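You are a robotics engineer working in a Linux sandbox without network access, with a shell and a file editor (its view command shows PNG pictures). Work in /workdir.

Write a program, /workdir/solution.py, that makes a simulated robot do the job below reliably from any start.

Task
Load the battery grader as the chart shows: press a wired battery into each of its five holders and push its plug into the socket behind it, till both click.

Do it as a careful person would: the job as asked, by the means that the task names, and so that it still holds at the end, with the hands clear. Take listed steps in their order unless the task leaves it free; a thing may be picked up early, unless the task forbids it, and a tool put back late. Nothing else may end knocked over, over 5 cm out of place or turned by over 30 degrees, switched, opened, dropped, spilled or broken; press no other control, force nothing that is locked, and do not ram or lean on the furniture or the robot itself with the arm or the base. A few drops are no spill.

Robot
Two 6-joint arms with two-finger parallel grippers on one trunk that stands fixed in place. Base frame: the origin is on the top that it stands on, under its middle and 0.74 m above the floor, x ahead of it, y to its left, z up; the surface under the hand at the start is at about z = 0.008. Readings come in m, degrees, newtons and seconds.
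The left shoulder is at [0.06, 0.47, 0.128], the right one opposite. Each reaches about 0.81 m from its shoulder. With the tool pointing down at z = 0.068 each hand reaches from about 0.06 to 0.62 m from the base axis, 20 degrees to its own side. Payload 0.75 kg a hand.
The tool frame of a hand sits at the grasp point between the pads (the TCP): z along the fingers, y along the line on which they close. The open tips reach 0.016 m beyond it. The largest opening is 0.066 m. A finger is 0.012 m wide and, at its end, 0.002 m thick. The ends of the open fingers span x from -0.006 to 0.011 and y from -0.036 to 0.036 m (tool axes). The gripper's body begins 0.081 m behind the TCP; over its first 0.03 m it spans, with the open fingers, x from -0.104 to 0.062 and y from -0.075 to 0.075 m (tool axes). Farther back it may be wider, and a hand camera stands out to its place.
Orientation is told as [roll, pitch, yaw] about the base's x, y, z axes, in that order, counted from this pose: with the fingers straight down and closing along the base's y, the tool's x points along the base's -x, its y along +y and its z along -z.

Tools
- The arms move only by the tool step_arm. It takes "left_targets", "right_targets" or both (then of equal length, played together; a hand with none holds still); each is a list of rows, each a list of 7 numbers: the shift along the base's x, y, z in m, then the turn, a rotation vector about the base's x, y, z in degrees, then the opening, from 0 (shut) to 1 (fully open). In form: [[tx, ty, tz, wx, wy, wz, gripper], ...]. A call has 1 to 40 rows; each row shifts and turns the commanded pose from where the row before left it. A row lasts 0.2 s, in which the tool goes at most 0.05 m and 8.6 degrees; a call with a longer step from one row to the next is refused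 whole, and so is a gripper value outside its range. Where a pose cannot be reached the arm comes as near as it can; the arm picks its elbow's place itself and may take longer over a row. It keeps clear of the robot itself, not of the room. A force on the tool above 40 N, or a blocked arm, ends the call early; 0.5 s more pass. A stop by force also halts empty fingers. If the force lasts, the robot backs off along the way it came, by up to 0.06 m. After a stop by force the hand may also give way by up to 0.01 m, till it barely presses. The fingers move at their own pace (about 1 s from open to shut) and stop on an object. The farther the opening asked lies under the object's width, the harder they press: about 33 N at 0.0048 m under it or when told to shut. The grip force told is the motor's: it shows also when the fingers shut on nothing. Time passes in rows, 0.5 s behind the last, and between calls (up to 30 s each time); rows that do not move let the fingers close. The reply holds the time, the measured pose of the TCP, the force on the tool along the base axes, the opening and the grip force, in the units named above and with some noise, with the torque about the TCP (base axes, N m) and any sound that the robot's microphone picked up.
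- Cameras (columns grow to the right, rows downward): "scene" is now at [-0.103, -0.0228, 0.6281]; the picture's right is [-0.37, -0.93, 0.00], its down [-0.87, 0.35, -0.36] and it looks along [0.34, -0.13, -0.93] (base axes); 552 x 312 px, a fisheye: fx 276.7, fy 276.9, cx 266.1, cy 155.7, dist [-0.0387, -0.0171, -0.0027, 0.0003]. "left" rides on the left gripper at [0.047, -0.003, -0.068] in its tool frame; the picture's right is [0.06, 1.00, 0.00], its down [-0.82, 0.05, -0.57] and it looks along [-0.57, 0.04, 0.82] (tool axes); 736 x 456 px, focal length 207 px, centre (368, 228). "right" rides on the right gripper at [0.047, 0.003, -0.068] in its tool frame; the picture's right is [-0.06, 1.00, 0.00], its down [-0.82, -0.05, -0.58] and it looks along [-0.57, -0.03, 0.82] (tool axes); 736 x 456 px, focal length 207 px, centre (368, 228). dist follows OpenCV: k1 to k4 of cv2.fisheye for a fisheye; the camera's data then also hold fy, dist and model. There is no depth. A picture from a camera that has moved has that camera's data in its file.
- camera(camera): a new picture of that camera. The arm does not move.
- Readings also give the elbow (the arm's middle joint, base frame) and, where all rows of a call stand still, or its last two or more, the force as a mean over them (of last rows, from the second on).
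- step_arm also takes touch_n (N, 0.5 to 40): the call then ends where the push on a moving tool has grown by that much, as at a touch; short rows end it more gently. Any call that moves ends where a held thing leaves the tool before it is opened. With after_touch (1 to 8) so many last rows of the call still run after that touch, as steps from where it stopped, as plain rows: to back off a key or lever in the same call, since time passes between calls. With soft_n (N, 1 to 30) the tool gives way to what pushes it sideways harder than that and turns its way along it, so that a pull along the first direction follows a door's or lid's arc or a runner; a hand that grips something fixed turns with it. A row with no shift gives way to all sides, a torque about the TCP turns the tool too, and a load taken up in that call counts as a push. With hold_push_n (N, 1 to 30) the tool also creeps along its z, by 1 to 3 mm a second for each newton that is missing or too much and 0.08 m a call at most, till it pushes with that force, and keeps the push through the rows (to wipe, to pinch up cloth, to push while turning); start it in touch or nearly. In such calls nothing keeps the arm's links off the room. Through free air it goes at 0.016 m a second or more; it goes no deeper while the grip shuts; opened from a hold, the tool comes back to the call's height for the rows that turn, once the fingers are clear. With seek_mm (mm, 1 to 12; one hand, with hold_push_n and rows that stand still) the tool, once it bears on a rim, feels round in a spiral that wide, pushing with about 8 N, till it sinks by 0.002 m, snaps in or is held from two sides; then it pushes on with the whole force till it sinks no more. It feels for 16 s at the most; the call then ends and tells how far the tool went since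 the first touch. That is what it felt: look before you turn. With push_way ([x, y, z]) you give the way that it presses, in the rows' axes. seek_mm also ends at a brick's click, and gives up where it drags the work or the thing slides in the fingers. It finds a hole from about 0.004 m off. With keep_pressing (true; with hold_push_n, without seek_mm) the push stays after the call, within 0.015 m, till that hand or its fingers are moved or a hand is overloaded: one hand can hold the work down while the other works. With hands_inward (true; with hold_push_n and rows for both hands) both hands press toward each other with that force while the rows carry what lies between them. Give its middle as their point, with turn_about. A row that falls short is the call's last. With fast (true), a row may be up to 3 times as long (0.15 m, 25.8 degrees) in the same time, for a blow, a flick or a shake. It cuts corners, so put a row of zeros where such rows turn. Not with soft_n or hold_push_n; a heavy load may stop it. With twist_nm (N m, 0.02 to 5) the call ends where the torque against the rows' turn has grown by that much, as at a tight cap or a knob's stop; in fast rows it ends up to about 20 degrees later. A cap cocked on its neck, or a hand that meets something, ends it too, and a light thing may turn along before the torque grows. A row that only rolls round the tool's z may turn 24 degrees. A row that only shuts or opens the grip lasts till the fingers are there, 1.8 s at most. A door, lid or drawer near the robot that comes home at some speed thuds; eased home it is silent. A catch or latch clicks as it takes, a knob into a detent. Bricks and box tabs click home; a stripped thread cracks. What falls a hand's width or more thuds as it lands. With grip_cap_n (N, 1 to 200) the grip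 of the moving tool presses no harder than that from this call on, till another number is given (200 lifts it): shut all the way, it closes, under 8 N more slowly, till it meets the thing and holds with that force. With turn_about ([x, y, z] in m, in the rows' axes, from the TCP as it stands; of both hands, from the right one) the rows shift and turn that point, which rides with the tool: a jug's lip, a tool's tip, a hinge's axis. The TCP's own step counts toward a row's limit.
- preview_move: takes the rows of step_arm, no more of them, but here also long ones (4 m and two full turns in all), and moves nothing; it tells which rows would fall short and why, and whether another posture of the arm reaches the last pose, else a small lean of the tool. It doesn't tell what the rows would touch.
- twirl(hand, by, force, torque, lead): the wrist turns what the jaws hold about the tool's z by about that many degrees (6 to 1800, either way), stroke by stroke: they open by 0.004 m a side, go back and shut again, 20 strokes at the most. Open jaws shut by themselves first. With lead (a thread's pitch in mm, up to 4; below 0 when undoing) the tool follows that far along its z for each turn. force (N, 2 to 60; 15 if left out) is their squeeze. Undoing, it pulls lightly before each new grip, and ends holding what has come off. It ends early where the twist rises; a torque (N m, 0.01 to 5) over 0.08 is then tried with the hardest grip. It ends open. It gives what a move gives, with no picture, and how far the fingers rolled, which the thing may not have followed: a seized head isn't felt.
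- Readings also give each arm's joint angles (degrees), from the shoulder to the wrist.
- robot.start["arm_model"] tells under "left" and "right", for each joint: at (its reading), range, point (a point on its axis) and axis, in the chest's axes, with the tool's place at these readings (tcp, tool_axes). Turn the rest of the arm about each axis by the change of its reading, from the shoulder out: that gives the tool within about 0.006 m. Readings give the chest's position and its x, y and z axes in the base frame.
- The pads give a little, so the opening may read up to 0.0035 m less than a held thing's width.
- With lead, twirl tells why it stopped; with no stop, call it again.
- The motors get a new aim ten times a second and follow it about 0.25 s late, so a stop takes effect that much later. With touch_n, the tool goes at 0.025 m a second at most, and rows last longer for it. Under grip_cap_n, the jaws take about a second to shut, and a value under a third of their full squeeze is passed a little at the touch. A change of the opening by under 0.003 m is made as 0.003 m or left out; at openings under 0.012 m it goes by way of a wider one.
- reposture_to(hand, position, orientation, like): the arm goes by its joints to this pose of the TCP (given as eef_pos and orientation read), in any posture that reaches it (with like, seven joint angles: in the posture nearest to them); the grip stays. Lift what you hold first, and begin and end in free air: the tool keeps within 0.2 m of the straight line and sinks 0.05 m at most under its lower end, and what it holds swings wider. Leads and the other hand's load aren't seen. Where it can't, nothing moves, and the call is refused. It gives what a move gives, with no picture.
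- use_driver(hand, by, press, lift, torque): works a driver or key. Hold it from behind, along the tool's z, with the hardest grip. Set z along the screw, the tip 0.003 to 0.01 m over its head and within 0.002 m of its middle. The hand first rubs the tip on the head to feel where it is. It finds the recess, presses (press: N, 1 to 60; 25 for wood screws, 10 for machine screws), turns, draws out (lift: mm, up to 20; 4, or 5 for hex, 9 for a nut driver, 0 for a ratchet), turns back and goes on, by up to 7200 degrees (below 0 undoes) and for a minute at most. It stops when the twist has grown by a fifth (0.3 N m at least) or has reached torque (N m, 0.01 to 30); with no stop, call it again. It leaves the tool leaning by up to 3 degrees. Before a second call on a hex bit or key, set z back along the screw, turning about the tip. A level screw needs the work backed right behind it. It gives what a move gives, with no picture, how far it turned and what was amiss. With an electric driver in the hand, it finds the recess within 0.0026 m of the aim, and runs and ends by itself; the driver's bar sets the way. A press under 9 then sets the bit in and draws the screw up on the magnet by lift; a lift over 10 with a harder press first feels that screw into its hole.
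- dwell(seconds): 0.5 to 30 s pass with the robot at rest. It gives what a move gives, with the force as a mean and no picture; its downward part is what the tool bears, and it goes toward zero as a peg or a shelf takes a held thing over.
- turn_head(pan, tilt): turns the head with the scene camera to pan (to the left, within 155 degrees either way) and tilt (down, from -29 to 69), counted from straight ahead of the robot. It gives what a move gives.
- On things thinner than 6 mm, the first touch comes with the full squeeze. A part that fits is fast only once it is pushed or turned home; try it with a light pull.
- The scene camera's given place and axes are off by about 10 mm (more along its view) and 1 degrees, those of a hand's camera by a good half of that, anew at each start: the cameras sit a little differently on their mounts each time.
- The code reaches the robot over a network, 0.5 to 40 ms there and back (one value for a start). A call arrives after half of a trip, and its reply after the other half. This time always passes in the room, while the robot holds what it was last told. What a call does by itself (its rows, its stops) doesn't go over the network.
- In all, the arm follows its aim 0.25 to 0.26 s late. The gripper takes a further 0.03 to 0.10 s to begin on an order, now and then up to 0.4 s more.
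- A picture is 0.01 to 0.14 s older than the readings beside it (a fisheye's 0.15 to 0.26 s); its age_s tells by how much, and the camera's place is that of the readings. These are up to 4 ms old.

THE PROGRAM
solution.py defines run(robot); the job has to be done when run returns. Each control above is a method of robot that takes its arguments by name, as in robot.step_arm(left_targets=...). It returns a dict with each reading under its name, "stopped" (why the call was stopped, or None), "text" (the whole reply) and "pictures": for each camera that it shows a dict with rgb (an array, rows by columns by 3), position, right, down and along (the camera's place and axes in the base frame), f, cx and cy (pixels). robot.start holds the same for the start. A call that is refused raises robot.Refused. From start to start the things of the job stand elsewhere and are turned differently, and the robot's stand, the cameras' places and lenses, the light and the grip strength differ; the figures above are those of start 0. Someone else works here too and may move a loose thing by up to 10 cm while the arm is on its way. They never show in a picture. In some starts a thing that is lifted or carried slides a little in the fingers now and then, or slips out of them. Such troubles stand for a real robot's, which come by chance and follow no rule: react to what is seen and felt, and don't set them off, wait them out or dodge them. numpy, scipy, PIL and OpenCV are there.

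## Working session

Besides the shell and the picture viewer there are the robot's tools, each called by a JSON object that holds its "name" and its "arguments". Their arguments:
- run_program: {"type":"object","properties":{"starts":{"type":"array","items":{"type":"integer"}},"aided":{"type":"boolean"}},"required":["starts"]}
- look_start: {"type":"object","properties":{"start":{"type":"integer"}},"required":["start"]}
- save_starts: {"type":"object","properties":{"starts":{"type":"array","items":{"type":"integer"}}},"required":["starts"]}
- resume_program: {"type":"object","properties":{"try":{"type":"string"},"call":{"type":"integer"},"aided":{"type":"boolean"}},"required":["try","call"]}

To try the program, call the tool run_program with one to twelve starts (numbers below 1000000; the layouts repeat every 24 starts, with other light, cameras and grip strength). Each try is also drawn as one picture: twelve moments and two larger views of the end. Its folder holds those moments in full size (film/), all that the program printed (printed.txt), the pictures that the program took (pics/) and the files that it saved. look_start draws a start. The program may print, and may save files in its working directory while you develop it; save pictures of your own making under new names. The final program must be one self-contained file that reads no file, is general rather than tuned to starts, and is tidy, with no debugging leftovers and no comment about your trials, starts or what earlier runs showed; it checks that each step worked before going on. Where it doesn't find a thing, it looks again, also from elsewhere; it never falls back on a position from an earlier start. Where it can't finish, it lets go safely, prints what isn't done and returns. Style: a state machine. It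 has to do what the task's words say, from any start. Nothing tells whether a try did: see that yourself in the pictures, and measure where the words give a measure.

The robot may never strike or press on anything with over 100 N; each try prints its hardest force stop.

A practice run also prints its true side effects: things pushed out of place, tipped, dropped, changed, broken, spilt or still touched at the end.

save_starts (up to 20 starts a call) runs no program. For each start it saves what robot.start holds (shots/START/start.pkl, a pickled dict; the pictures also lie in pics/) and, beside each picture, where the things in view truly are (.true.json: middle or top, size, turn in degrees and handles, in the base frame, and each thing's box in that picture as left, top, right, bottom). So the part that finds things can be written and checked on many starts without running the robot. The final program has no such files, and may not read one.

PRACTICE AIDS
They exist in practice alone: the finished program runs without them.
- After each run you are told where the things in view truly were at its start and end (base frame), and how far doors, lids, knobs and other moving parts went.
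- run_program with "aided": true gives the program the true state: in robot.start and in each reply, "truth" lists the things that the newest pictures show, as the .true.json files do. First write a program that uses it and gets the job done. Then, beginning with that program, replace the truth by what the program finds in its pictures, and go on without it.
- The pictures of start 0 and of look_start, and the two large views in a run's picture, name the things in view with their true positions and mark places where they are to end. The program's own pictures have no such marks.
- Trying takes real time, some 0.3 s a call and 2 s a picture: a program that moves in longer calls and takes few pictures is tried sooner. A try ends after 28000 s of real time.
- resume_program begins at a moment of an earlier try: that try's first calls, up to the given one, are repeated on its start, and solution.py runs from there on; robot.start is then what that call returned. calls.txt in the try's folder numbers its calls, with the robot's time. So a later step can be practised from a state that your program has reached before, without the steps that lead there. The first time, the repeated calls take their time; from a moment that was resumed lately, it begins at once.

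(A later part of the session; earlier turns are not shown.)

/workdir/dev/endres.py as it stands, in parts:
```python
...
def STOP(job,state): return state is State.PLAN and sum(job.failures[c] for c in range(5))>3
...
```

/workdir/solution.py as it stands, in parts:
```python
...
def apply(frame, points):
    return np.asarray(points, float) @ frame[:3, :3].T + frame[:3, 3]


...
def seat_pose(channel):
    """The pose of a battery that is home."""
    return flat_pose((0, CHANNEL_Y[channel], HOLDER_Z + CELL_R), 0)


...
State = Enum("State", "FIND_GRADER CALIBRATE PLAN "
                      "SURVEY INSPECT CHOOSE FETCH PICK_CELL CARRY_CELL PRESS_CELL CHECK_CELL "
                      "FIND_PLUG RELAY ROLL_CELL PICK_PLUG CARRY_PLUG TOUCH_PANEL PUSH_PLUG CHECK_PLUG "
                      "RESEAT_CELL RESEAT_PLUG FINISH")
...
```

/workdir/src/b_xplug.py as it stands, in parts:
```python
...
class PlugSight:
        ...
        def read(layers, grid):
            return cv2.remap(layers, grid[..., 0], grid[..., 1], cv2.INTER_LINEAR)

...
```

View /tmp/m.png

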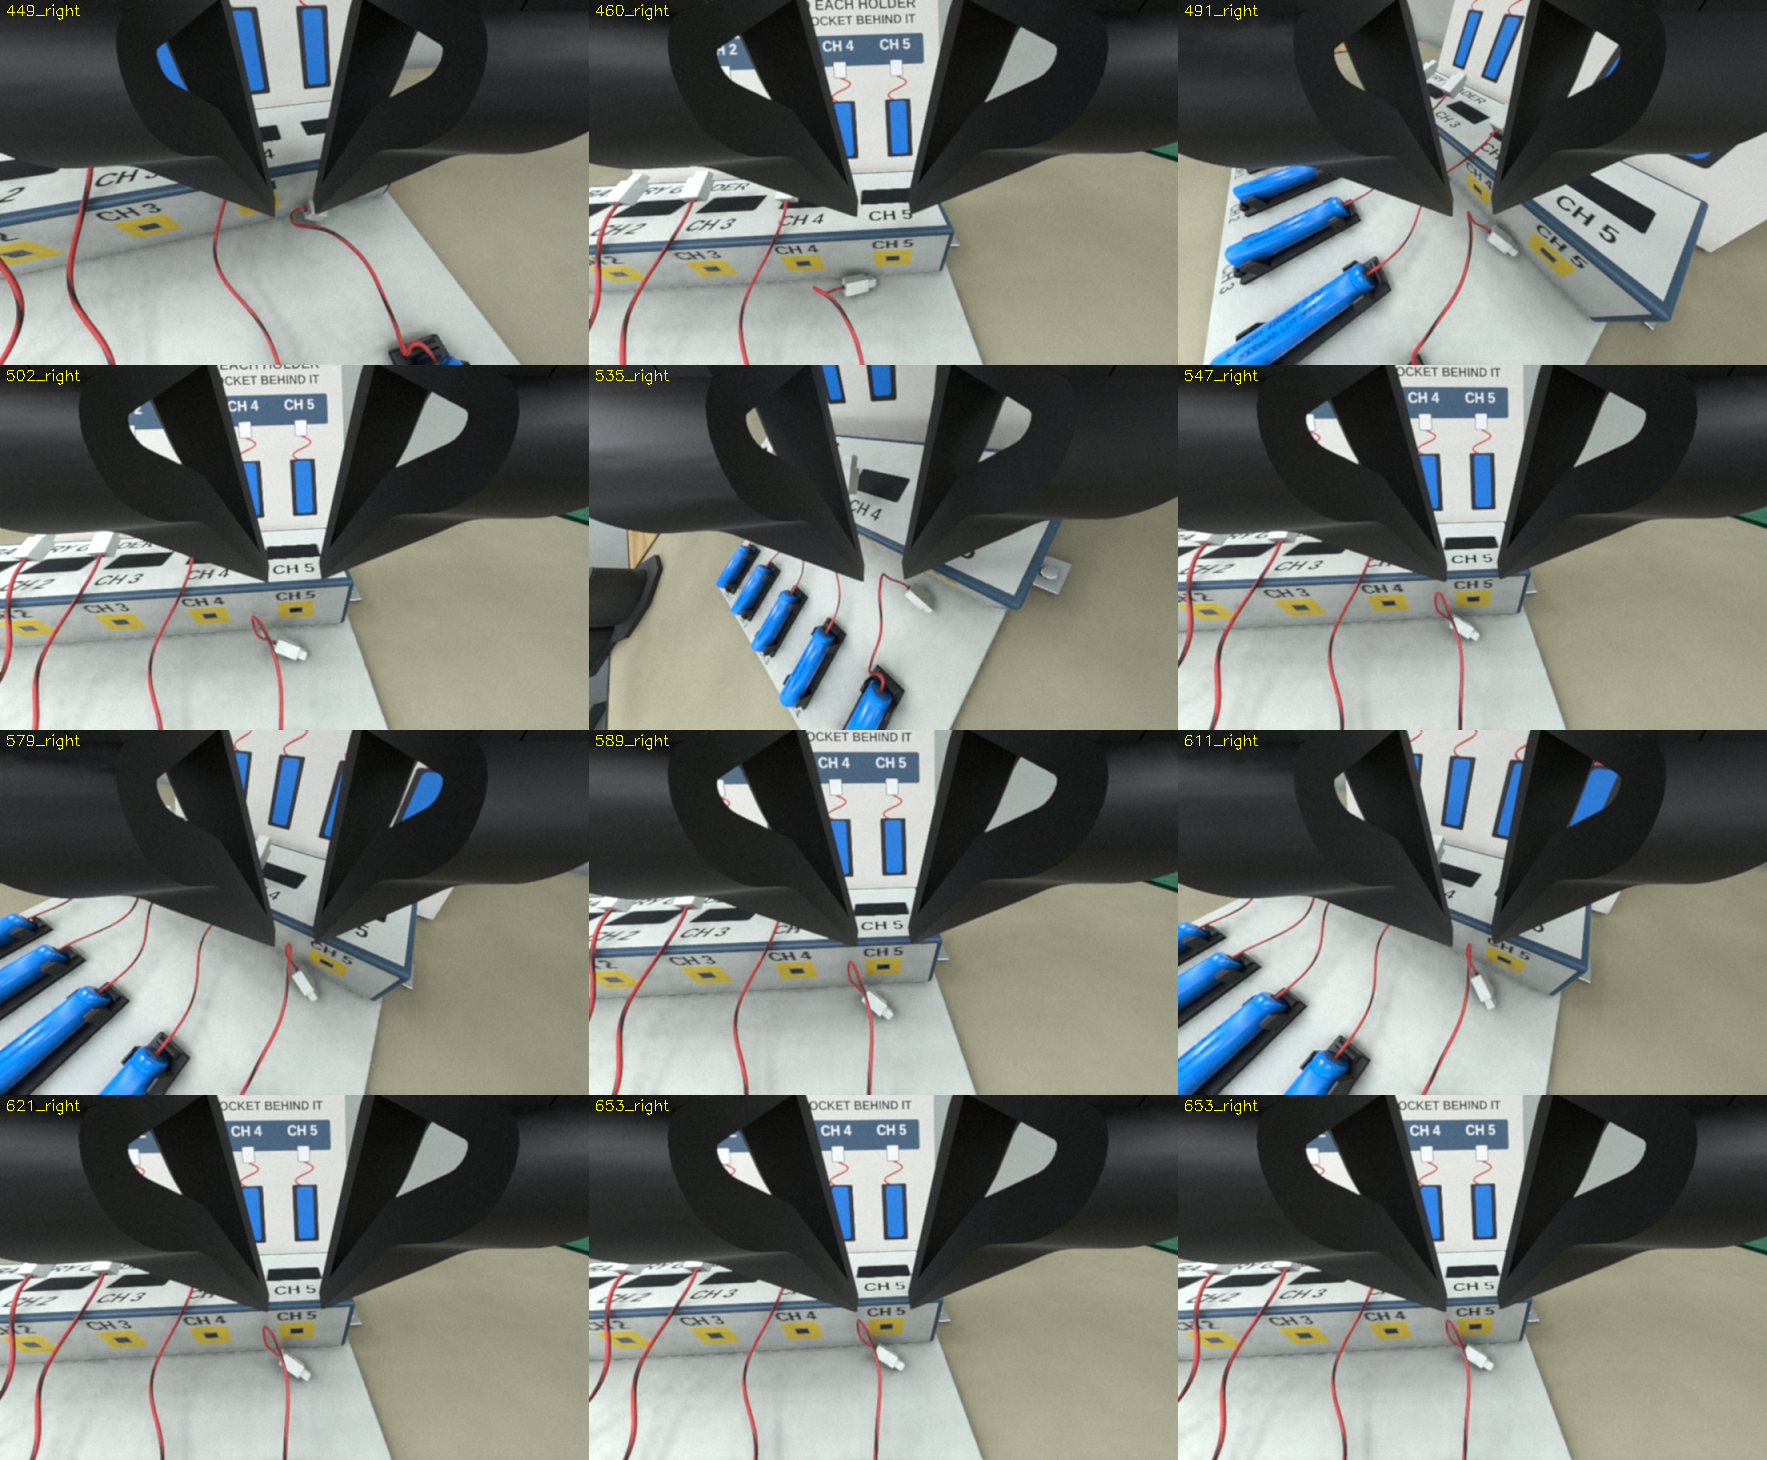

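```bash
cd /workdir; cat dev/endres.py; ls shots | tr '\n' ' ' | cut -c1-600; cat src/c_arm.py
```

```text
# usage: endres.py RUN START channels : a dev build that checks these channels again at the end of a run
import sys; run_,n_,chs=sys.argv[1],sys.argv[2],eval(sys.argv[3])
exec(open('/workdir/dev/off.py').read()); exec(open('/workdir/dev/pv.py').read())
class R: pass
r=R(); r.start=pickle.load(open(f'/workdir/shots/{n_}/start.pkl','rb')); job=Job(r)
s=picview(picmap(run_)[0][1]); s.camera=s.told; row=find_holder_row(s,(0.28,0),(0.3,0.4)); job.scene_fix=righted(s.told,row)@inv(s.told)
for h in job.hands.values():
    h.stand=inv(flat_pose((*row[0],0),row[1])); assert h.find_mount(View(r.start['pictures'][h.side]))
job.seated={c:Battery(seat_pose(c),'left') for c in range(5)}; job.plugged=set(range(5)); job.clicked=set(range(5)); job.checked=set(range(5))-set(chs)
open('/tmp/e1.py','w').write('RESUME=(0,%r)\n'%base64.b64encode(zlib.compress(frozen(job,State.CALIBRATE)))+'''
def calibrate(self):
    rng=np.random.default_rng(0)
    for hand in self.hands.values(): hand.reply=self.robot.start; hand.command=hand.reading()
    for hand in self.hands.values():
        side=SIDES[hand.side]; self.take(hand); hand.move(hand.leaning(tip_pose((0,side*0.1,0.16)),(0,0,0))); v=hand.look(); best=(0,None)
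        for k in range(600):
            g=nudged(v.camera,rng.normal(size=6)*np.r_[[3*DEG]*3,[0.008]*3]); f=Fit(v,grader_outline,g,np.eye(4),np.r_[[4*DEG]*3,[12*MM]*3],(14,8,5,3,2),g[:3,3])
            if f.count>best[0]: best=f.count,inv(f.pose)@g
        note(best[0],between(v.camera,best[1])); hand.find_grader(v,best[1],(8,5,3,2))
        for place,yaw,tilt in CALIBRATION:
            if hand.move(hand.leaning(tip_pose(np.multiply(place,(1,side,1)),side*yaw,tilt))): hand.find_grader(hand.look(),reaches=(12,6,3,2))
    return State.PLAN
Job.calibrate=calibrate
def STOP(job,state): return state is State.PLAN and sum(job.failures[c] for c in range(5))>3
''')
os.system('sh /workdir/dev/mk.sh dev/x_dev.py dev/drv.py /tmp/e1.py')
0 1 10 11 12 13 14 15 16 17 18 19 2 20 21 22 23 240000 240005 240006 240007 240014 240016 240021 240023 240024 240029 240030 240038 240040 240045 240047 240048 240053 240054 240062 240064 240069 240071 240072 240077 240078 240081 240088 240095 240096 240101 240102 240105 240112 240119 240120 240125 240126 240133 240136 240143 3 360000 360001 360002 360003 360004 360007 360008 360009 360010 360011 360012 360013 360014 360015 360017 360018 360019 360020 360021 360022 360024 360025 360026 360027 360028 360031 360032 360033 360034 360035 360036 360037 360038 360039 360041 360042 360043 360044 3600


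# ---------------------------------------------------------------------------- arms

STIFFNESS = np.array([85.0, 240.0, 125.0, 65.0, 115.0, 30.0])  # of the joints, in N m per radian
BLOCKED_N, FIRM_N = 16, 22


def sounds_in(reply):
    return re.findall(r"heard: (.*)", reply.get("text", ""))


class Chain:
    """The kinematics of an arm, in the base frame."""

    def __init__(self, model, chest):
        self.used = [i for i, (low, high) in enumerate(model["range"]) if high > low]
        self.axes = unit(np.array(model["axis"])[self.used]) @ chest[:3, :3].T
        self.points = apply(chest, np.array(model["point"])[self.used])
        self.zero = np.array(model["at"])[self.used] * DEG
        self.limits = np.array(model["range"])[self.used] * DEG
        turn = Rotation.from_matrix(np.array(model["tool_axes"]).T).as_matrix()
        self.tool = chest @ pose(turn, model["tcp"])
        self.shoulder = self.points[1]
        self.wrist = apply(inv(self.tool), self.points[4])
        self.length = np.linalg.norm(np.diff(self.points[[1, 2, 4]], axis=0), axis=1).sum()

    def forward(self, joints, point=None):
        """The tool's pose, and how each joint nudges it (or a point of it)."""
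        frame, axes, points = np.eye(4), [], []
        for axis, place, angle in zip(self.axes, self.points, joints - self.zero):
            axes.append(frame[:3, :3] @ axis)
            points.append(apply(frame, place))
            turn = rot(axis * angle)
            frame = frame @ pose(turn, place - turn @ place)
        frame = frame @ self.tool
        point = frame[:3, 3] if point is None else apply(frame, point)
        return frame, np.hstack([axes, np.cross(axes, point - np.array(points))]).T

    def inverse(self, target, joints):
        """The joint angles for a tool pose in the posture of `joints`, or None."""
        for _ in range(30):
            frame, jacobian = self.forward(joints)
            miss = between(frame, target)
            if np.abs(miss).max() < 2e-5:
                return joints
            step = np.linalg.solve(jacobian.T @ jacobian + 1e-6 * np.eye(6), jacobian.T @ miss)
            joints = joints + step / max(1, np.abs(step).max() / 0.4)
        return None

    def solve(self, target):
        """The joint angles for a tool pose in the arm's usual posture, or None."""
        if self.stretch(target) > 1:
            return None
        joints = self.zero.copy()
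        was, goal = (apply(frame, self.wrist) - self.points[0] for frame in (self.tool, target))
        joints[0] += wrap(np.arctan2(goal[1], goal[0]) - np.arctan2(was[1], was[0])) * self.axes[0][2]
        frame, jacobian = self.forward(joints)
        was, goal = frame[:, 1], target[:, 1]
        joints[5] += (np.arctan2(goal[1], goal[0]) - np.arctan2(was[1], was[0])) * np.sign(jacobian[2, 5])
        joints = self.inverse(target, wrap(joints))
        return None if joints is None else wrap(joints)

    def stretch(self, frame):
        """How much of the arm's length the tool pose takes."""
        return np.linalg.norm(apply(frame, self.wrist) - self.shoulder) / self.length

    def allows(self, joints, margin=3 * DEG):
        return bool(np.all((joints > self.limits[:, 0] + margin) & (joints < self.limits[:, 1] - margin)))

    def is_supple(self, joints):
        """Whether the wrist has room to turn the tool some way about every axis."""
        return joints[4] > 15 * DEG and self.allows(joints, np.array([0, 0, 0, 12, 0, 12]) * DEG / np.sin(joints[4]))


class Slack:
    """How far each joint rests behind its aim: its sag, plus or minus its friction. A Kalman filter."""

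    def __init__(self):
        self.state = np.c_[np.zeros(6), (0.28, 0.6, 0.42, 0.2, 0.12, 0.15)] * DEG
        self.doubt = np.tile(np.diag(np.square((1.0 * DEG, 0.1 * DEG))), (6, 1, 1))

    def lead(self, way):
        return self.state[:, 0] + way * self.state[:, 1]

    def rest(self, joints, aims):
        """Where the joints come to rest for each of these aims, for a few likely frictions."""
        friction = self.state[:, 1] + np.array([-0.07, 0, 0.07])[:, None, None] * DEG
        return np.clip(joints, aims - self.state[:, 0] - friction, aims - self.state[:, 0] + friction)

    def learn(self, lag, moved, travel):
        """Take in the lag after a move in free air; `travel` is the largest turn of a joint."""
        self.doubt += np.diag(np.square((0.02 * DEG + 0.05 * travel, 0.01 * DEG + 0.002 * min(travel, 0.4))))
        for joint, (sag, friction) in enumerate(self.state):
            stuck = abs(moved[joint]) < 0.025 * DEG
            slope = np.array([1, np.sign(lag[joint] - sag if stuck else moved[joint])])
            surprise = lag[joint] + stuck * slope[1] * 0.1 * DEG - slope @ (sag, friction)
            if stuck and surprise * slope[1] < 0:
                continue
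            spread = self.doubt[joint] @ slope
            gain = spread / (slope @ spread + (0.12 * DEG) ** 2)
            self.state[joint] += gain * surprise
            self.doubt[joint] -= np.outer(gain, spread)
        self.state[:, 1] = np.clip(self.state[:, 1], 0.08 * DEG, 1.3 * DEG)


class Hand:
    """An arm with its gripper and camera, moved and read in the world frame.

    The readings are off by the joints' zero errors and by the camera's mount. These and the
    robot's place are estimated from every picture of the grader, by a Kalman filter.
    """

    def __init__(self, robot, side):
        self.robot, self.side, self.reply = robot, side, robot.start
        start = robot.start
        chest = pose(Rotation.from_matrix(np.array(start["chest axes"]).T).as_matrix(), start["chest position"])
        self.chain = Chain(start["arm_model"][side], chest)
        self.command, self.opening = self.reading(), FULL_OPENING
        self.mount = inv(self.reading()) @ View(start["pictures"][side]).told
        self.stand = np.eye(4)
        self.zeros = np.zeros(6)
        self.trim = np.eye(4)
        self.doubt = np.diag(np.square(np.r_[np.array([0.5, 0.5, 0.6, 2.5, 2.5, 3.0]) * DEG,
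                                             3 * DEG, 0.03, 0.03, 1 * MM, [0.5 * DEG] * 3]))
        self.slack = Slack()
        self.sounds = []

    # Readings.

    def value(self, name):
        return self.reply[f"{self.side}_{name}"]

    def reading(self):
        turn = Rotation.from_euler("xyz", self.value("orientation"), degrees=True).as_matrix()
        return pose(turn @ np.diag([-1.0, 1.0, -1.0]), self.value("eef_pos"))

    def joints(self):
        """The joint angles, to the finer steps of the tool's reading."""
        coarse = np.array(self.value("joint angles"))[self.chain.used] * DEG
        frame, jacobian = self.chain.forward(coarse)
        weights = np.array([1 / (0.1 * DEG)] * 3 + [1 / (0.15 * MM)] * 3)
        rows = np.vstack([jacobian * weights[:, None], np.eye(6) / (0.1 * DEG)])
        miss = np.r_[between(frame, self.reading()) * weights, np.zeros(6)]
        return coarse + np.linalg.lstsq(rows, miss, rcond=None)[0]

    def clicked(self):
        return any(word in sound for sound in self.sounds for word in ("snap", "click"))

    def force(self):
        return self.stand[:3, :3] @ self.value("force")

    def tool(self):
        """Where the tool truly is."""
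        return self.stand @ self.chain.forward(self.joints() + self.zeros)[0] @ self.trim

    def tip(self):
        return apply(self.tool(), TIP)

    def joints_for(self, target):
        """The joint readings at which the tool truly is at target, or None."""
        joints = self.chain.solve(inv(self.stand) @ target @ inv(self.trim))
        if joints is None or not self.chain.allows(joints - self.zeros):
            return None
        return joints - self.zeros

    def stretch(self, target):
        return self.chain.stretch(inv(self.stand) @ target @ inv(self.trim))

    def leaning(self, target, place=None):
        """A world pose, leant about a place or its fingertips as far toward the shoulder as the reach demands."""
        place = apply(target, TIP) if place is None else np.array(place)
        axis = unit(np.cross((0, 0, 1), apply(self.stand, self.chain.shoulder) - place))
        turns = map(rot, np.outer(np.arange(0, 42, 3) * DEG, axis))
        leant = [pose(turn, place - turn @ place) @ target for turn in turns]
        return next((tool for tool in leant if self.stretch(tool) < 0.95), leant[-1])

    # Pictures.

    def look(self):
        reply = self.robot.camera(camera=self.side)
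        self.sounds += sounds_in(reply)
        view = View(reply["pictures"][self.side])
        view.camera = self.tool() @ self.mount
        view.cover = finger_cover(view, self.mount, self.value("width"))
        return view

    def look_from(self, station, place):
        """A picture of a place from a world pose, or from as near to it as the arm gets; None if it can't go."""
        target = self.leaning(station, place)
        target = shifted(target, z=apply(station, TIP)[2] - apply(target, TIP)[2])
        if not (self.reaches(target) and self.move(target)):
            return None
        view = self.look()
        self.find_grader(view)
        return view

    def find_mount(self, view):
        """Find the camera's place on the hand from the open fingers. True if that worked."""
        outline = finger_outline(self.value("width"))
        spread = [0.5 * DEG] * 3 + [0.008] * 3
        fits = [Fit(view, outline, self.mount, pose(None, shift), spread, (16, 8, 4, 2, 2), TIP)
                for shift in 0.007 * GRID]
        best = max(fits, key=lambda fit: fit.count)
        if best.count >= 46:
            self.mount = inv(best.pose) @ self.mount
        return best.count >= 46

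    def find_grader(self, view, guess=None, reaches=(6, 3, 2)):
        """Correct the hand's pose by the grader in a picture. True if it was seen well enough."""
        camera = view.camera if guess is None else guess
        spread = np.r_[[1 * DEG] * 3, [3 * MM] * 3] * (1 if guess is None else 4)
        fit = Fit(view, grader_outline, camera, np.eye(4), spread, reaches, camera[:3, 3])
        if fit.count < 25:
            return False
        view.camera = inv(fit.pose) @ camera
        self._learn(view.camera, np.linalg.inv(fit.information))
        return True

    def _learn(self, camera, noise):
        joints = self.joints()
        noise = noise + np.diag(np.square([0.25 * DEG] * 3 + [0.8 * MM] * 3))
        self.trim = np.eye(4)
        turn = self.stand[:3, :3]
        frame, jacobian = self.chain.forward(joints + self.zeros, self.mount[:3, 3])
        tool = self.stand @ frame
        expected = tool @ self.mount
        slopes = np.zeros((6, 13))
        slopes[:, :6] = np.vstack([turn @ jacobian[:3], turn @ jacobian[3:]])
        slopes[:, 6] = np.r_[0, 0, 1, np.cross((0, 0, 1), expected[:3, 3] - self.stand[:3, 3])]
        slopes[3:, 7:10] = np.eye(3)
        lever = expected[:3, 3] - apply(tool, TIP)
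        slopes[:, 10:] = np.vstack([tool[:3, :3], np.cross(tool[:3, :3].T, lever).T])
        gain = self.doubt @ slopes.T @ np.linalg.inv(slopes @ self.doubt @ slopes.T + noise)
        change = gain @ between(expected, camera)
        self.doubt = self.doubt - gain @ slopes @ self.doubt
        self.zeros = self.zeros + change[:6]
        self.stand = nudged(self.stand, np.r_[0, 0, change[6:10]])
        self.mount = pose(rot(change[10:]), TIP - rot(change[10:]) @ TIP) @ self.mount
        self.trim = inv(self.tool()) @ camera @ inv(self.mount)

    # Moves.

    def grip_value(self):
        return float(np.clip(self.opening / FULL_OPENING, 0, 1))

    def rows(self, frames, pace):
        """Rows that take the commanded pose through frames, `pace` m a row at the most."""
        rows, last = [], self.command
        grip = self.grip_value()
        for frame in frames:
            step = between(last, frame)
            count = int(np.ceil(max(1, np.linalg.norm(step[3:]) / pace, np.linalg.norm(step[:3]) / (8.4 * DEG))))
            rows += [[*map(float, step[3:] / count), *map(float, step[:3] / count / DEG), grip]] * count
            last = frame
        return rows

    def send(self, frames, pace=0.048):
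        """Command the tool through base frames. False if it was stopped or fell short."""
        rows = self.rows(frames, pace)
        for first in range(0, len(rows), 40):
            self.reply = self.robot.step_arm(**{f"{self.side}_targets": rows[first:first + 40]})
            self.sounds += sounds_in(self.reply)
            if self.reply["stopped"] or "out of reach" in self.reply["text"]:
                self.command = self.reading()
                return False
        self.command = frames[-1]
        return True

    def path(self, targets, pace):
        """Joint readings, a row apart, on straight lines through world poses; None if out of reach."""
        path, last = [], self.joints()
        for target in targets:
            joints = self.joints_for(target)
            if joints is None:
                return None
            frames = [self.chain.forward(last + t * (joints - last))[0] for t in np.linspace(0, 1, 5)]
            turn = max(np.linalg.norm(between(a, b)[:3]) for a, b in zip(frames, frames[1:]))
            start, shift = frames[0][:3, 3], frames[-1][:3, 3] - frames[0][:3, 3]
            count = int(max(np.linalg.norm(shift) / pace, 4 * turn / (7 * DEG))) + 1
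            for t in np.arange(1, count + 1) / count:
                curved = last + t * (joints - last)
                straight = self.chain.inverse(pose(self.chain.forward(curved)[0][:3, :3], start + t * shift), curved)
                path.append(curved if straight is None else straight)
            last = joints
        return path

    def can_link(self, targets):
        """Whether the joints lead through these world poses without a flip."""
        last = None
        for target in targets:
            joints = self.joints_for(target) if self.stretch(target) < 0.965 else None
            if joints is None or not self.chain.is_supple(joints):
                return False
            if last is not None and np.abs(joints - last).max() > 150 * DEG:
                return False
            last = joints
        return True

    def reaches(self, *targets):
        """Whether the arm can go through these world poses from where it is."""
        path = self.path(targets, 0.1) if max(map(self.stretch, targets)) < 0.97 else None
        if path is None:
            return False
        keep = np.unique(np.linspace(len(path) - 1, 0, 36).round().astype(int))
        frames = [self.command] + [self.chain.forward(path[i])[0] for i in keep]
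        steps = [between(a, b) for a, b in zip(frames, frames[1:])]
        rows = [[*map(float, step[3:]), *map(float, step[:3] / DEG), self.grip_value()] for step in steps]
        try:
            return "every row is in reach" in self.robot.preview_move(**{f"{self.side}_targets": rows})["text"]
        except self.robot.Refused:
            return False

    def follow(self, path):
        """Take the joints along a path, leading each by its lag, and come to rest."""
        before = last = self.joints()
        frames, way = [], np.zeros(6)
        for joints in path:
            way = np.where(np.abs(joints - last) > 0.02 * DEG, np.sign(joints - last), way)
            aim = joints + self.slack.lead(way)
            frames.append(self.chain.forward(aim)[0])
            last = joints
        if not self.send(frames + frames[-1:] * (1 if len(path) == 1 else 2)):
            return False
        return self._came_to_rest(aim, before, way if len(path) > 1 else None)

    def _came_to_rest(self, aim, before, way=None):
        """Learn from the lag that a move has left. False if something is in the hand's way."""
        if np.linalg.norm(self.force()) > BLOCKED_N:
            return False
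        now = self.joints()
        self.slack.learn(aim - now, now - before if way is None else way, np.abs(now - before).max())
        return True

    def move(self, *targets, pace=0.04):
        """Take the tool through world poses in free air. False if that didn't work."""
        path = self.path(targets, pace)
        return path is not None and self.follow(path)

    def withdraw(self, step, pace=0.04):
        """Shift the tool by a world step, or as nearly so as the arm can."""
        target = shifted(self.tool(), *step)
        if self.is_twisted() or not self.can_link([self.tool(), target]):
            self.send([self.stepped(self.command, step)], pace)
        else:
            self.move(target, pace=pace)

    def is_twisted(self):
        """Whether the wrist has flipped or a joint is at its end."""
        return self.joints()[4] < 0 or not self.chain.allows(self.joints())

    def untwist(self, target):
        """Go by the joints to a world pose, in the arm's usual posture."""
        joints = self.joints_for(target)
        frame, like = self.chain.forward(joints)[0], np.zeros(7)
        like[self.chain.used] = joints / DEG
        orientation = Rotation.from_matrix(frame[:3, :3] * (-1, 1, -1)).as_euler("xyz", degrees=True)
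        self.reply = self.robot.reposture_to(hand=self.side, position=frame[:3, 3].tolist(),
                                             orientation=orientation.tolist(), like=like.tolist())
        self.command = frame

    def off_line(self, target, point, way):
        """How far a point of the tool is short of a world pose, and how it misses the line that leads there."""
        miss = apply(target, point) - apply(self.tool(), point)
        return miss @ way, miss - (miss @ way) * way

    def stepped(self, command, step):
        return shifted(command, *(self.stand[:3, :3].T @ step))

    def approach(self, target, point, way, run_up):
        """Bring a point of the tool to a world pose along a straight line. False if that didn't work.

        The run-up takes up the joints' friction, and the small steps after it turn no joint back.
        """
        for _ in range(3):
            if not all(self.move(shifted(target, *(-back * way)), pace=0.015) for back in (run_up + 0.008, run_up)):
                return False
            for _ in range(12):
                short, aside = self.off_line(target, point, way)
                size = np.linalg.norm(aside)
                if short < 0.8 * MM:
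                    break
                step = min(short, 2 * MM) * way + (size / 2 if size < 1.5 * MM else min(size, 2 * MM)) * unit(aside)
                if not self.send([self.stepped(self.command, step)] * 2):
                    return False
            if short < 2 * MM and size < 1.2 * MM:
                return True
        return short < 2 * MM and size < 2.5 * MM

    def press(self, target, point, way, forces, entered=np.inf, stay=False):
        """Push a point of the tool along `way` to a world pose, with one force after the other. True at a click.

        The arm is far softer in some directions than in others. So it aims only a little ahead,
        and the force comes from leading each joint by the torque that it has to give. The robot
        takes a long lead for a blocked arm, which only makes that push brief.
        A click is followed by one last, firm push. It does not push firmly while more than `entered` short.
        """
        command, aimed = self.command, self.off_line(target, point, way)[0]
        self.sounds.clear()
        for force in forces:
            clicked = self.clicked()
            force = FIRM_N * way if clicked else force
            short, aside = self.off_line(target, point, way)
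            if short > entered and force @ way >= FIRM_N and not clicked:
                break
            step = aimed - np.clip(short - 1.5 * MM, 0, max(aimed, 0))
            command, aimed = self.stepped(command, step * way + 0.4 * aside * (force @ way < 2)), aimed - step
            joints = self.joints()
            aim = self.chain.inverse(command, joints)
            torques = self.chain.forward(joints, point)[1][3:].T @ self.stand[:3, :3].T @ force
            if aim is None:
                break
            sent = self.send([self.chain.forward(aim + torques / STIFFNESS)[0]] * 2)
            TRAIL.append(trail(self, target, point, way, force))
            if clicked or not sent and "blocked" not in str(self.reply["stopped"]):
                break
        if not stay:
            self.relax()
        return self.clicked()

    def relax(self):
        """Stop pushing, and stay."""
        self.send([self.chain.forward(self.joints() + self.slack.lead(0))[0]] * 2, 0.015)

    def creep(self, target):
        """Bring the fingertips closer to those of a world pose by a pure shift, which jitters least."""
        before = self.joints()
        aim = self.chain.inverse(self.command, before)
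        slopes = self.stand[:3, :3] @ self.chain.forward(before, TIP)[1].reshape(2, 3, 6)
        per_shift = np.linalg.inv(self.chain.forward(before)[1])[:, 3:]
        turn = between(self.tool(), target)[:3]
        miss = apply(target, TIP) - self.tip()
        shift = self.stand[:3, :3].T @ miss
        for size in (4 * MM, 1.5 * MM, 0.5 * MM, 0.15 * MM):
            shifts = shift + size * GRID
            moved = self.slack.rest(before, aim + shifts @ per_shift.T) - before
            cost = (np.sum((moved @ slopes[1].T - miss) ** 2, axis=-1)
                    + np.sum((0.03 * (moved @ slopes[0].T - turn)) ** 2, axis=-1)).mean(axis=0)
            shift = shifts[np.argmin(cost)]
        return self.send([shifted(self.command, *shift)] * 2) and self._came_to_rest(aim + per_shift @ shift, before)

    def settle(self, target, tolerance, tries):
        """Move to a world pose and correct until the fingertips are there. False if they aren't near."""
        miss = np.inf
        for enough in [tolerance] * (tries - 1) + [2 * tolerance] * 3:
            if not (self.creep(target) if miss < 3 * MM else self.move(target, pace=0.015)):
                return False
            miss = np.linalg.norm(self.tip() - apply(target, TIP))
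            if miss < enough:
                break
        return miss < 3 * tolerance

    def grip(self, opening):
        self.opening = opening
        self.send([self.command])
```

{"name": "save_starts", "arguments": {"starts": [480012]}}

```text
shots/480012: start.pkl, pics/000_scene.true.json, pics/000_right.true.json, pics/000_left.true.json
```

```bash
cd /workdir; cp solution.py bak/sol_before_ctx15.py; python3 - <<'E'
s=open('dev/endres.py').read()
s=s.replace("# usage: endres.py RUN START channels : a dev build that checks these channels again at the end of a run","# usage: midres.py RUN START plugged curled [maxfail]: a dev build that goes on from the middle of a final-build run (all seated)")
s=s.replace("run_,n_,chs=sys.argv[1],sys.argv[2],eval(sys.argv[3])","run_,n_,chs,curl_,mf_=sys.argv[1],sys.argv[2],eval(sys.argv[3]),eval(sys.argv[4]),int(sys.argv[5])")
s=s.replace("job.plugged=set(range(5)); job.clicked=set(range(5)); job.checked=set(range(5))-set(chs)","job.plugged=set(chs); job.clicked=set(chs)\nfor c,b in job.seated.items(): b.pose=seat_pose(c); b.lead=apply(b.pose,np.array([[0.03,0,0],[0.06 if c in curl_ else 0.17,0,0]]))")
s=s.replace("def STOP(job,state): return state is State.PLAN and sum(job.failures[c] for c in range(5))>3\n''')","def STOP(job,state): return state in (State.PLAN,State.CHECK_CELL) and (sum(job.failures[c] for c in range(5))>=%d or set(%r)<=job.plugged)\n'''%(mf_,curl_))")
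open('dev/midres.py','w').write(s)
E
python3 dev/midres.py 098_start480012 480012 "[]" "[4]" 2; sed -n 540,552p runs/098_start480012/calls.txt; cat src/b_xplug.py
```

```text
540 633.8 s step_arm
541 634.9 s step_arm
542 636.2 s step_arm
543 636.9 s step_arm
544 636.9 s camera
545 638.3 s step_arm
546 638.3 s preview_move
547 640.0 s step_arm
548 640.0 s camera
549 640.0 s preview_move
550 642.1 s step_arm
551 642.2 s camera
552 643.1 s step_arm


# ---------------------------------------------------------------------------- plugs

def plug_samples():
    """Points on the plug's edges (place, direction, both faces' normals) and on its faces."""
    edges, faces, axes = [], [], np.eye(3)
    for box in (PLUG_BODY, PLUG_NOSE):
        middle, half = box.mean(axis=0), (box[1] - box[0]) / 2
        for a, b, c in ((0, 1, 2), (1, 2, 0), (2, 0, 1)):
            run, first, second = axes[[a, b, c]] * half
            count = round(half[a] / (1.3 * MM))
            for u, v in ((1, 1), (1, -1), (-1, 1), (-1, -1)):
                corner = middle + u * first + v * second
                if box is PLUG_BODY or corner[0] > box[0, 0] + MM:
                    edges += [np.r_[corner + t * run, axes[a], u * axes[b], v * axes[c]]
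                              for t in 0.7 * np.linspace(-1, 1, count)]
                inward = (0.5 * (u * first + v * second) + (box is PLUG_NOSE and a > 0) * axes[0] * 1.2 * MM)
                faces += [middle + side * run + inward for side in (1, -1)]
    return np.array(edges, np.float32), np.array(faces, np.float32)


PLUG_EDGES, PLUG_FACES = plug_samples()
PLUG_CORNERS = np.array([corner for box in (PLUG_BODY, PLUG_NOSE) for corner in product(*box.T)])
PLUG_TAIL = np.float32([(-1, 0, 0), (-2.5, 0, 0), (-4, 0, 0)]) * MM


def unhidden(points, eyes, front=np.inf):
    """For each eye, which of the points in the plug's frame the plug does not hide, nor a socket beyond `front`."""
    rays = 1 / (eyes[:, None] - points + 1e-9)
    free = points[:, 0] < front
    for low, high in np.float32([PLUG_BODY, PLUG_NOSE]):
        near, far = (low + 1e-5 - points) * rays, (high - 1e-5 - points) * rays
        free = free & (np.maximum(np.minimum(near, far).max(axis=2), 0) > np.maximum(near, far).min(axis=2))
    return free


class PlugSight:
    """Tells how well poses of a plug agree with one picture."""

    def __init__(self, view, blur):
        self.view = view
        white = np.percentile(grey(view.smooth), 90)
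        level = cv2.GaussianBlur(view.rgb[..., 1:].mean(axis=2), (0, 0), blur) / white
        self.slopes = np.dstack(np.gradient(level)[::-1]).astype(np.float32) * blur
        colour = np.maximum(np.abs(redness(view.smooth)), np.abs(blueness(view.smooth) + 0.07))
        pale = np.clip((grey(view.smooth) / white - 0.2) / 0.15, 0, 1) * np.clip((0.25 - colour) / 0.1, 0, 1)
        lead = lead_odds(view)[..., 1]
        plain = ~view.cover & (ndimage.maximum_filter(lead, 5) <= 0)
        self.layers = np.dstack([pale, lead, ~view.cover, plain]).astype(np.float32)

    def scores(self, turns, places, front=np.inf):
        camera = self.view.camera
        eyes = np.einsum("nij,ni->nj", turns, camera[:3, 3] - places).astype(np.float32)
        turns, places = camera[:3, :3].T @ turns, (places - camera[:3, 3]) @ camera[:3, :3]

        def project(points):
            pixels = self.view.pixels(points @ turns.transpose(0, 2, 1) + places[:, None])
            return np.clip(pixels, -9, 9999).astype(np.float32)

        def read(layers, grid):
            return cv2.remap(layers, grid[..., 0], grid[..., 1], cv2.INTER_LINEAR)

        points = PLUG_EDGES[:, :3]
        grid = project(points)
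        run = project(points + MM * PLUG_EDGES[:, 3:6]) - grid
        size = np.linalg.norm(run, axis=2) + 1e-6
        slope = read(self.slopes, grid)
        across = np.abs(slope[..., 0] * run[..., 1] - slope[..., 1] * run[..., 0]) / size
        along = np.abs(np.sum(slope * run, axis=2)) / size
        rays = unit(eyes[:, None] - points)
        facing = np.minimum(*(np.sum(rays * PLUG_EDGES[:, i:i + 3], axis=2) for i in (6, 9)))
        weight = unhidden(points, eyes, front) * read(self.layers, grid)[..., 3]
        weight = weight * np.where(facing > 0, np.minimum(facing / 0.3, 1), 1)
        sharpness = np.log((across + 0.008) / (along + 0.008)) + 0.3 * np.log1p(across / 0.008) - 0.4
        total = np.sum(weight * size * sharpness, axis=1)
        total *= np.maximum(places[:, 2], 0.05) / (self.view.focal[0] * MM)
        grid = project(PLUG_FACES)
        pale, _, open_, _ = read(self.layers, grid).transpose(2, 0, 1)
        rough = np.log1p(np.linalg.norm(read(self.slopes, grid), axis=2) / 0.03)
        total -= np.sum(unhidden(PLUG_FACES, eyes, front) * open_ * (3 * (1 - pale) + rough), axis=1)
        return total + 2 * np.sum(unhidden(PLUG_TAIL, eyes) * read(self.layers, project(PLUG_TAIL))[..., 1], axis=1)


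def fit_plug(sights, guess, spread, count=900):
    """The plug's pose that suits the pictures best, by a cross-entropy search, and its score.

    `sights` holds the pictures at each blur. `spread` is the doubt of the guess: turns about the
    plug's middle and shifts, in its own axes. A steep pose counts less, as it is mostly the
    mirror image of a flatter one.
    """
    random = np.random.default_rng(0)
    middle = PLUG_BODY.mean(axis=0)
    steps = random.normal(size=(3 * count, 6))
    for blur, pictures in sights.items():
        for _ in range(3):
            turns = Rotation.from_rotvec(steps[:, :3] * spread[:3]).as_matrix()
            places = apply(guess, middle + steps[:, 3:] * spread[3:] - turns @ middle)
            turns = guess[:3, :3] @ turns
            steepness = np.maximum(np.abs(turns[:, 2, 0]) - 0.55, 0) / 0.07
            scores = sum(sight.scores(turns, places) - steepness ** 2 for sight in pictures)
            depths = sinking(PLUG_CORNERS @ turns.transpose(0, 2, 1) + places[:, None])
            best = np.argsort(np.sum(steps ** 2, axis=1) + len(pictures) * (depths / MM) ** 2 - scores)[:40]
            elite = steps[best]
            doubt = np.cov(elite.T) / 3 + (0.04 * blur) ** 2 * np.eye(6)
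            scatter = random.multivariate_normal(np.zeros(6), doubt, count)
            steps = np.vstack([elite, elite[np.arange(count) % 40] + scatter])
    return pose(turns[best[0]], places[best[0]]), scores[best[0]]


def sights_of(views, blurs):
    return {blur: [PlugSight(view, blur) for view in views] for blur in blurs}


def plug_gap(views, home):
    """How far a plug stands out of its socket, and its score."""
    gaps = np.arange(-3, 10, 0.5) * MM
    places = apply(home, np.array(list(product(-gaps, (-0.6 * MM, 0, 0.6 * MM), (0,)))))
    turns = np.tile(home[:3, :3], (len(places), 1, 1))
    front = PLUG_NOSE[0, 0] + MM / 10
    scores = sum(PlugSight(view, 1).scores(turns, places, front).reshape(-1, 3).max(axis=1) for view in views)
    return gaps[np.argmax(scores)], scores.max()


def held_plug_outline(eye):
    """The edges of a held plug, seen from behind: its front before a socket, its rear, and the lead's root."""
    (long, wide, high), front = PLUG_BODY[1], PLUG_NOSE[1]
    if not unhidden(front[None] * (1, 0, 1), eye[None]).all():
        front = np.array([long, front[1], high])
    tip = front * (1, -0.75, 1), front * (1, 0.75, 1), DOWN
    segments = [(*tip, SHADED_YELLOW, 14), (*tip, DARK, 8),
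                (ROOT_CORNER * (1, -0.64, 1), ROOT_CORNER * (1, 0.64, 1), -DOWN, DARK, 6)]
    for side in (1, -1):
        segments += [((long, side * 0.83 * wide, high), (long, side * 0.89 * wide, high), DOWN, SHADED_YELLOW, 2),
                     ((0, side * wide, -0.4 * high), (0, side * wide, 0.8 * high), (0, side, 0), WHITE, 5),
                     ((0, -0.75 * wide, high), (0, 0.75 * wide, high), side * DOWN, DARK, 5),
                     (ROOT_CORNER * (1, side, -0.4), ROOT_CORNER * (1, side, -2), (0, side, 0), DARK, 3)]
    return sampled(segments)


def fit_held_plug(view, mount, guess):
    """The fit of a held plug that finds the most edges and strays least from a guess in the tool frame."""
    def score(fit):
        return fit.count - np.linalg.norm(between(guess, fit.pose).reshape(2, 3), axis=1) @ (0.15 / DEG, 0.5 / MM)

    spread = [1 * DEG, 4 * DEG, 1 * DEG, 1 * MM, 0.5 * MM, 1.5 * MM]
    shifts = (0, 0), (2, 1.5), (-2, -1.5), (4, 3), (-4, -3), (-7, -3), (0, -3), (-1, -6), (-4, -6), (-1, -9)
    starts = [pitched(guess, pitch * DEG) @ pose(None, (x * MM, 0, z * MM))
              for x, z in shifts for pitch in range(-24, 24, 8)]
    fits = (Fit(view, held_plug_outline, mount, start, spread, (5, 3, 2), PLUG_BODY.mean(axis=0)) for start in starts)
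    return max(fits, key=score)


def locate_plug(views, traces):
    """The pose and score of the plug at the far end of a lead, and the trace that leads to it."""
    lead = traces[0][0]
    around = apply(pointing(lead[-1], lead[-1] - lead[-6]), MM * GRID[::6] * (7, 5, 5) + (0.008, 0, 0))
    views = sorted(views, key=lambda one: np.linalg.norm(one.camera[:3, 3] - lead[-1]) - one.shows(around).mean())[:3]
    coarse, fine = sights_of(views, (1.6,)), sights_of(views, (1.3, 0.8))
    spread = np.r_[25 * DEG, 16 * DEG, 16 * DEG, 3 * MM, 2 * MM, 2 * MM]
    leads = [lead[:-2], lead[:-4]] + [trace[0] for trace in traces[:5]]
    ends = [pointing(lead[-1], np.clip(unit(lead[-1] - lead[-4]), (-1, -1, -0.2), (1, 1, 0.4))) for lead in leads]
    fits = [(*fit_plug(coarse, rolled(end, roll * DEG), spread, 250), lead)
            for lead, end in zip(leads, ends) for roll in (0, 60, -60)]
    fits.sort(key=lambda fit: -fit[1])
    fits = [(*fit_plug(fine, plug, spread / 2, 500), lead) for plug, _, lead in fits[:3]]
    return max(fits, key=lambda fit: fit[1])


def belongs(views, plug, lead):
    """Whether a traced lead has the right length for this plug, and is the one that is found from the plug backward."""
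    length = np.linalg.norm(np.diff(np.vstack([lead[:-3:3], plug[:3, 3]]), axis=0), axis=1).sum()
    back = trace_lead(views, reversed_pose(plug) @ pose(None, -CELL_HALF * AHEAD))[0][0]
    return abs(length - LEAD_LENGTH) < 0.013 and gaps_between(back[:30], lead).mean() < 0.02
```

{"name": "resume_program", "arguments": {"try": "098_start480012", "call": 545, "aided": true}}

```text
start 480012: the program ran to its end; ended at 755 s after 83 calls; force stops 0; side effects: none; picture: runs/100_start480012/film.png
truly, at the start (base frame, m): red battery lead middle [0.242, 0.384, 0.003]; wired battery middle [0.15, 0.343, 0.009], turned -70.0 degrees; white lead plug middle [0.319, 0.404, 0.004], turned -70.0 degrees; red battery lead middle [0.366, 0.316, 0.003]; wired battery middle [0.266, 0.325, 0.009], turned -90.0 degrees; white lead plug middle [0.446, 0.325, 0.004], turned -90.0 degrees; red battery lead middle [0.417, 0.21, 0.003]; wired battery middle [0.318, 0.196, 0.009], turned -86.0 degrees; white lead plug middle [0.497, 0.207, 0.004], turned -86.0 degrees; red battery lead middle [0.286, -0.234, 0.004]; wired battery middle [0.274, -0.221, 0.01], turned 45.0 degrees; white lead plug middle [0.356, -0.257, 0.004], turned -63.0 degrees; red battery lead middle [0.294, -0.392, 0.003]; wired battery middle [0.205, -0.438, 0.009], turned -68.0 degrees; white lead plug middle [0.371, -0.371, 0.004], turned -68.0 degrees; loading chart middle [0.66, -0.033, 0.133], turned -90.0 degrees
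truly, at the end (base frame, m): red battery lead middle [0.424, 0.108, 0.039]; wired battery middle [0.331, 0.102, 0.021], turned -90.0 degrees; white lead plug middle [0.486, 0.103, 0.086], turned -100.0 degrees; red battery lead middle [0.424, 0.025, 0.042]; wired battery middle [0.331, 0.036, 0.021], turned -90.0 degrees; white lead plug middle [0.492, 0.03, 0.083], turned -95.0 degrees; red battery lead middle [0.424, -0.018, 0.042]; wired battery middle [0.331, -0.03, 0.021], turned -90.0 degrees; white lead plug middle [0.492, -0.02, 0.083], turned -84.0 degrees; red battery lead middle [0.411, -0.154, 0.039]; wired battery middle [0.33, -0.162, 0.021], turned 90.0 degrees; white lead plug middle [0.431, -0.166, 0.017], turned -18.0 degrees; red battery lead middle [0.422, -0.083, 0.039]; wired battery middle [0.33, -0.096, 0.021], turned -90.0 degrees; white lead plug middle [0.485, -0.09, 0.084], turned -91.0 degrees; loading chart middle [0.66, -0.033, 0.133], turned -90.0 degrees
seated [0, 1, 2, 3, 4] plugged set() MB 219
```

```bash
cd /workdir; cat runs/100_start480012/log.txt | cut -c1-220; cat src/b_wlead.py; ls runs/100_start480012/pics | head -40 | tr '\n' ' '
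```

```text
CALIBRATE 0 left None
    133 [ 0.0375 -0.0043  0.034   0.002  -0.0175 -0.002 ]
    120 [-0.0316  0.0009 -0.0892 -0.0029 -0.0138 -0.0002]
PLAN 20 right None
CHECK_CELL 20 right None
    seat 4 [0.5 0.1] [(51, np.float64(-0.095), [0.1, 0.2]), (48, np.float64(0.104), [0.5, -0.2])]
FIND_PLUG 27 right 4
    lead 3 0.41 0 [ 0.12   0.02  -0.006]
    plug 3 [ 112.5 -117.    17.6] [-126.5   13.   -59.2] 83
PICK_PLUG 37 right 4
RELAY 37 right 4
    pinch 0.1 [ 112.6 -111.3   55.2] [28.2 34.4  0. ] [28.  5.  0.] [-0. 20.  0.]
    clings [0. 0.]
CHECK_CELL 51 right 4
    seat 4 [ 0.6 -0. ] [(48, np.float64(-0.097), [0.1, 0.1]), (47, np.float64(0.103), [0.6, -0.4])]
FIND_PLUG 58 right 4
    lead 3 0.39 0 [ 0.121  0.012 -0.009]
    plug 3 [ 112.3 -124.1   16.9] [-129.3    8.5  -57.9] 89
PICK_PLUG 68 right 4
RELAY 68 right 4
    pinch 0.096 [ 108.3 -117.5   57.2] [29.6 19.5  0. ] [30.  5.  0.] [-0. 20.  0.]
    clings [0. 0.]
CHECK_CELL 83 right 4


# ---------------------------------------------------------------------------- leads

LEAD_STEPS = 36
LEAD_STEP = LEAD_LENGTH / LEAD_STEPS
BENDS = np.array([(0.0, 0.0)] + [(angle * np.cos(turn), angle * np.sin(turn))
                                 for ring, angle in enumerate(np.array([7, 15, 27, 43, 62]) * DEG)
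                                 for turn in (np.arange(8) + ring / 2) * np.pi / 4])


def lead_odds(view):
    """For each pixel, the log odds that a red lead runs there, high up and low down; zero where it may be hidden."""
    level = np.clip(100 * redness(view.smooth) + 100, 0, 255)
    neutral = min(np.median(level[grey(view.smooth) >= grey(view.smooth).mean()]), 100)
    ridge = np.maximum(level - np.maximum(cv2.medianBlur(level.astype(np.uint8), 21), neutral), 0) / 100
    odds = np.log(0.3 + 3 * ridge / (ridge + 0.3))
    blue = ndimage.maximum_filter(blueness(view.smooth), 3) > 0.4
    covers = view.cover, view.cover | blue & (odds < 0)
    return np.dstack([np.where(hidden, 0, odds) for hidden in covers]).astype(np.float32)


def read_at(view, odds, points):
    """The log odds of a lead at a grid of world points; zero outside of the picture."""
    grid = np.clip(view.pixels(apply(inv(view.camera), points)), -9, 9999).astype(np.float32)
    high, low = cv2.remap(odds, grid[..., 0], grid[..., 1], cv2.INTER_LINEAR).transpose(2, 0, 1)
    return np.where(points[..., 2] > HOLDER_Z + 2 * CELL_R, high, low)


def root_odds(views, cell):
    """The mean log odds that a lead leaves a battery's +x end."""
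    stubs = apply(cell, MM * GRID[GRID[:, 0] == 0][:, None] + np.outer(CELL_HALF + MM * np.arange(1.5, 6), AHEAD))
    odds = [read_at(view, lead_odds(view), stubs) for view in views]
    return np.max(np.mean(np.sum(odds, axis=0) / np.maximum(np.count_nonzero(odds, axis=0), 1), axis=1))


def trace_lead(views, cell, thorough=False, others=()):
    """Follow the lead from a battery's +x end through several pictures, by a beam search, past the traces of others.

    Gives the best trace of each likely length, the best of all first: its points, and the mean
    log odds of a step in one picture. A thorough search is wider, and also goes on under what covers the lead.
    """
    layers = [lead_odds(view) for view in views]
    for (view, layer), other in product(zip(views, layers), others):
        pixels = np.clip(view.pixels(apply(inv(view.camera), other)), -9999, 9999)
        cv2.polylines(layer, [pixels.round().astype(np.int32)], False, (0, 0), 5)
    places = apply(cell, (CELL_HALF, 0, 0) + 1.5 * MM * GRID[GRID[:, 0] == 0])
    ways = np.tile(cell[:3, 0], (len(places), 1))
    scores, trails, covered = np.zeros(len(places)), places[:, None], np.zeros(len(places), bool)
    beam = 2500 if thorough else 500
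    traces = []
    for step in range(1, LEAD_STEPS + 6):
        bends = BENDS * (1.4 if step < 5 else 1)
        across = unit(np.cross(ways, (0.01, 0.02, 1)))
        aside = bends[:, :1] * across[:, None] + bends[:, 1:] * np.cross(ways, across)[:, None]
        angle = np.linalg.norm(bends, axis=1)
        turned = np.cos(angle)[:, None] * ways[:, None] + np.sinc(angle / np.pi)[:, None] * aside
        ends = places[:, None] + LEAD_STEP * turned
        odds = [sum(read_at(view, layer, ends - back * turned) for back in (0, LEAD_STEP / 2)) / 2
                for view, layer in zip(views, layers)]
        seen = np.count_nonzero(odds, axis=0)
        gain = np.sum(odds, axis=0) / np.maximum(seen, 2) - 0.25 * (seen == 0)
        gain += 0.5 * np.minimum(np.min(odds, axis=0), 0)
        missed = gain < -0.4
        gain[missed & covered[:, None] & thorough] = -0.4
        local = apply(inv(cell), ends)
        inside = (np.abs(local[..., 0]) < CELL_HALF) & (np.linalg.norm(local[..., 1:], axis=2) < CELL_R - 1.5 * MM)
        sunk = ends[..., 2] < ground(ends, -5 * MM) - 3 * MM
        bending = np.log1p((np.linalg.norm(BENDS, axis=1) / (25 * DEG)) ** 2)
        total = (scores[:, None] + gain - inside - 2 * sunk - bending).ravel()
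        order = np.argsort(-total)[:30 * beam]
        ends, turned = ends.reshape(-1, 3), turned.reshape(-1, 3)
        bins = (np.round(np.c_[ends[order] / size, turned[order] * 2]).astype(np.int64) @ 1000 ** np.arange(6)
                for size in (1.2 * MM, 5 * MM))
        keep = order[np.union1d(*(np.sort(np.unique(labels, return_index=True)[1])[:beam] for labels in bins))]
        places, ways, scores, covered = ends[keep], turned[keep], total[keep], missed.ravel()[keep]
        trails = np.concatenate([trails[keep // len(BENDS)], places[:, None]], axis=1)
        if step >= LEAD_STEPS - 2:
            traces.append((trails[0], scores[0] / (step + 1)))
    return sorted(traces, key=lambda trace: -trace[1] * len(trace[0]))


def trace_own_lead(views, cell, rivals, thorough):
    """The traces of a battery's lead.

    A stretch that a rival battery's trace shares goes to the one that needs it more; in doubt, the two do not cross.
    """
    def worth(one, two):
        apart = one[0][[0, -1], 1] - two[0][[0, -1], 1]
        return one[1] + two[1] + 0.1 * (apart.prod() > 0)

    traces, taken = trace_lead(views, cell, thorough), []
    for rival in rivals:
        own, other = traces[0], trace_lead(views, rival)[0]
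        if np.count_nonzero(gaps_between(own[0], other[0]) < 5 * MM) > 4:
            without = trace_lead(views, cell, True, taken + [other[0]])
            if worth(without[0], other) > worth(own, trace_lead(views, rival, True, [own[0]])[0]):
                traces, taken = without, taken + [other[0]]
    return traces


def lone_pieces(views, lead, others=()):
    """The pieces of a lead that have no other strand close beside or over them, from its far end back.

    Each is given as the length of lead up to it, and its pose.
    """
    layers = [lead_odds(view) for view in views]
    beside = MM * np.array([[(x, side * y, z) for x in (-4, 0, 4)]
                            for side, y, z in product((1, -1), (6, 7.5, 9, 10.5), (-5, -2.5, 0))])
    pieces = []
    for index in range(len(lead) - 5, 8, -2):
        piece = pointing(lead[index], lead[index + 2] - lead[index - 2])
        own, nearby = (np.mean([read_at(view, layer, points) for view, layer in zip(views, layers)], axis=(0, 2)).max()
                       for points in (lead[None, index - 1:index + 2], apply(piece, beside)))
        strands = np.vstack([lead[:index - 5], *(other[other[:, 2] > lead[index, 2] - 0.012] for other in others)])
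        crossed = gaps_between(lead[None, index, :2], strands[:, :2])[0] < 0.011
        if nearby < 0 < own and abs(piece[2, 0]) < 0.7 and not crossed:
            pieces.append((index * LEAD_LENGTH / max(len(lead) - 1, LEAD_STEPS), piece))
    return pieces
598_left.json 598_left.png 600_left.json 600_left.png 602_left.json 602_left.png 604_left.json 604_left.png 608_right.json 608_right.png 611_right.json 611_right.png 613_right.json 613_right.png 615_right.json 615_right.png 619_right.json 619_right.png 622_right.json 622_right.png 626_right.json 626_right.png 629_right.json 629_right.png 632_right.json 632_right.png 636_right.json 636_right.png 646_right.json 646_right.png 651_right.json 651_right.png 654_right.json 654_right.png 658_right.json 658_right.png 661_right.json 661_right.png 664_right.json 664_right.png 
```

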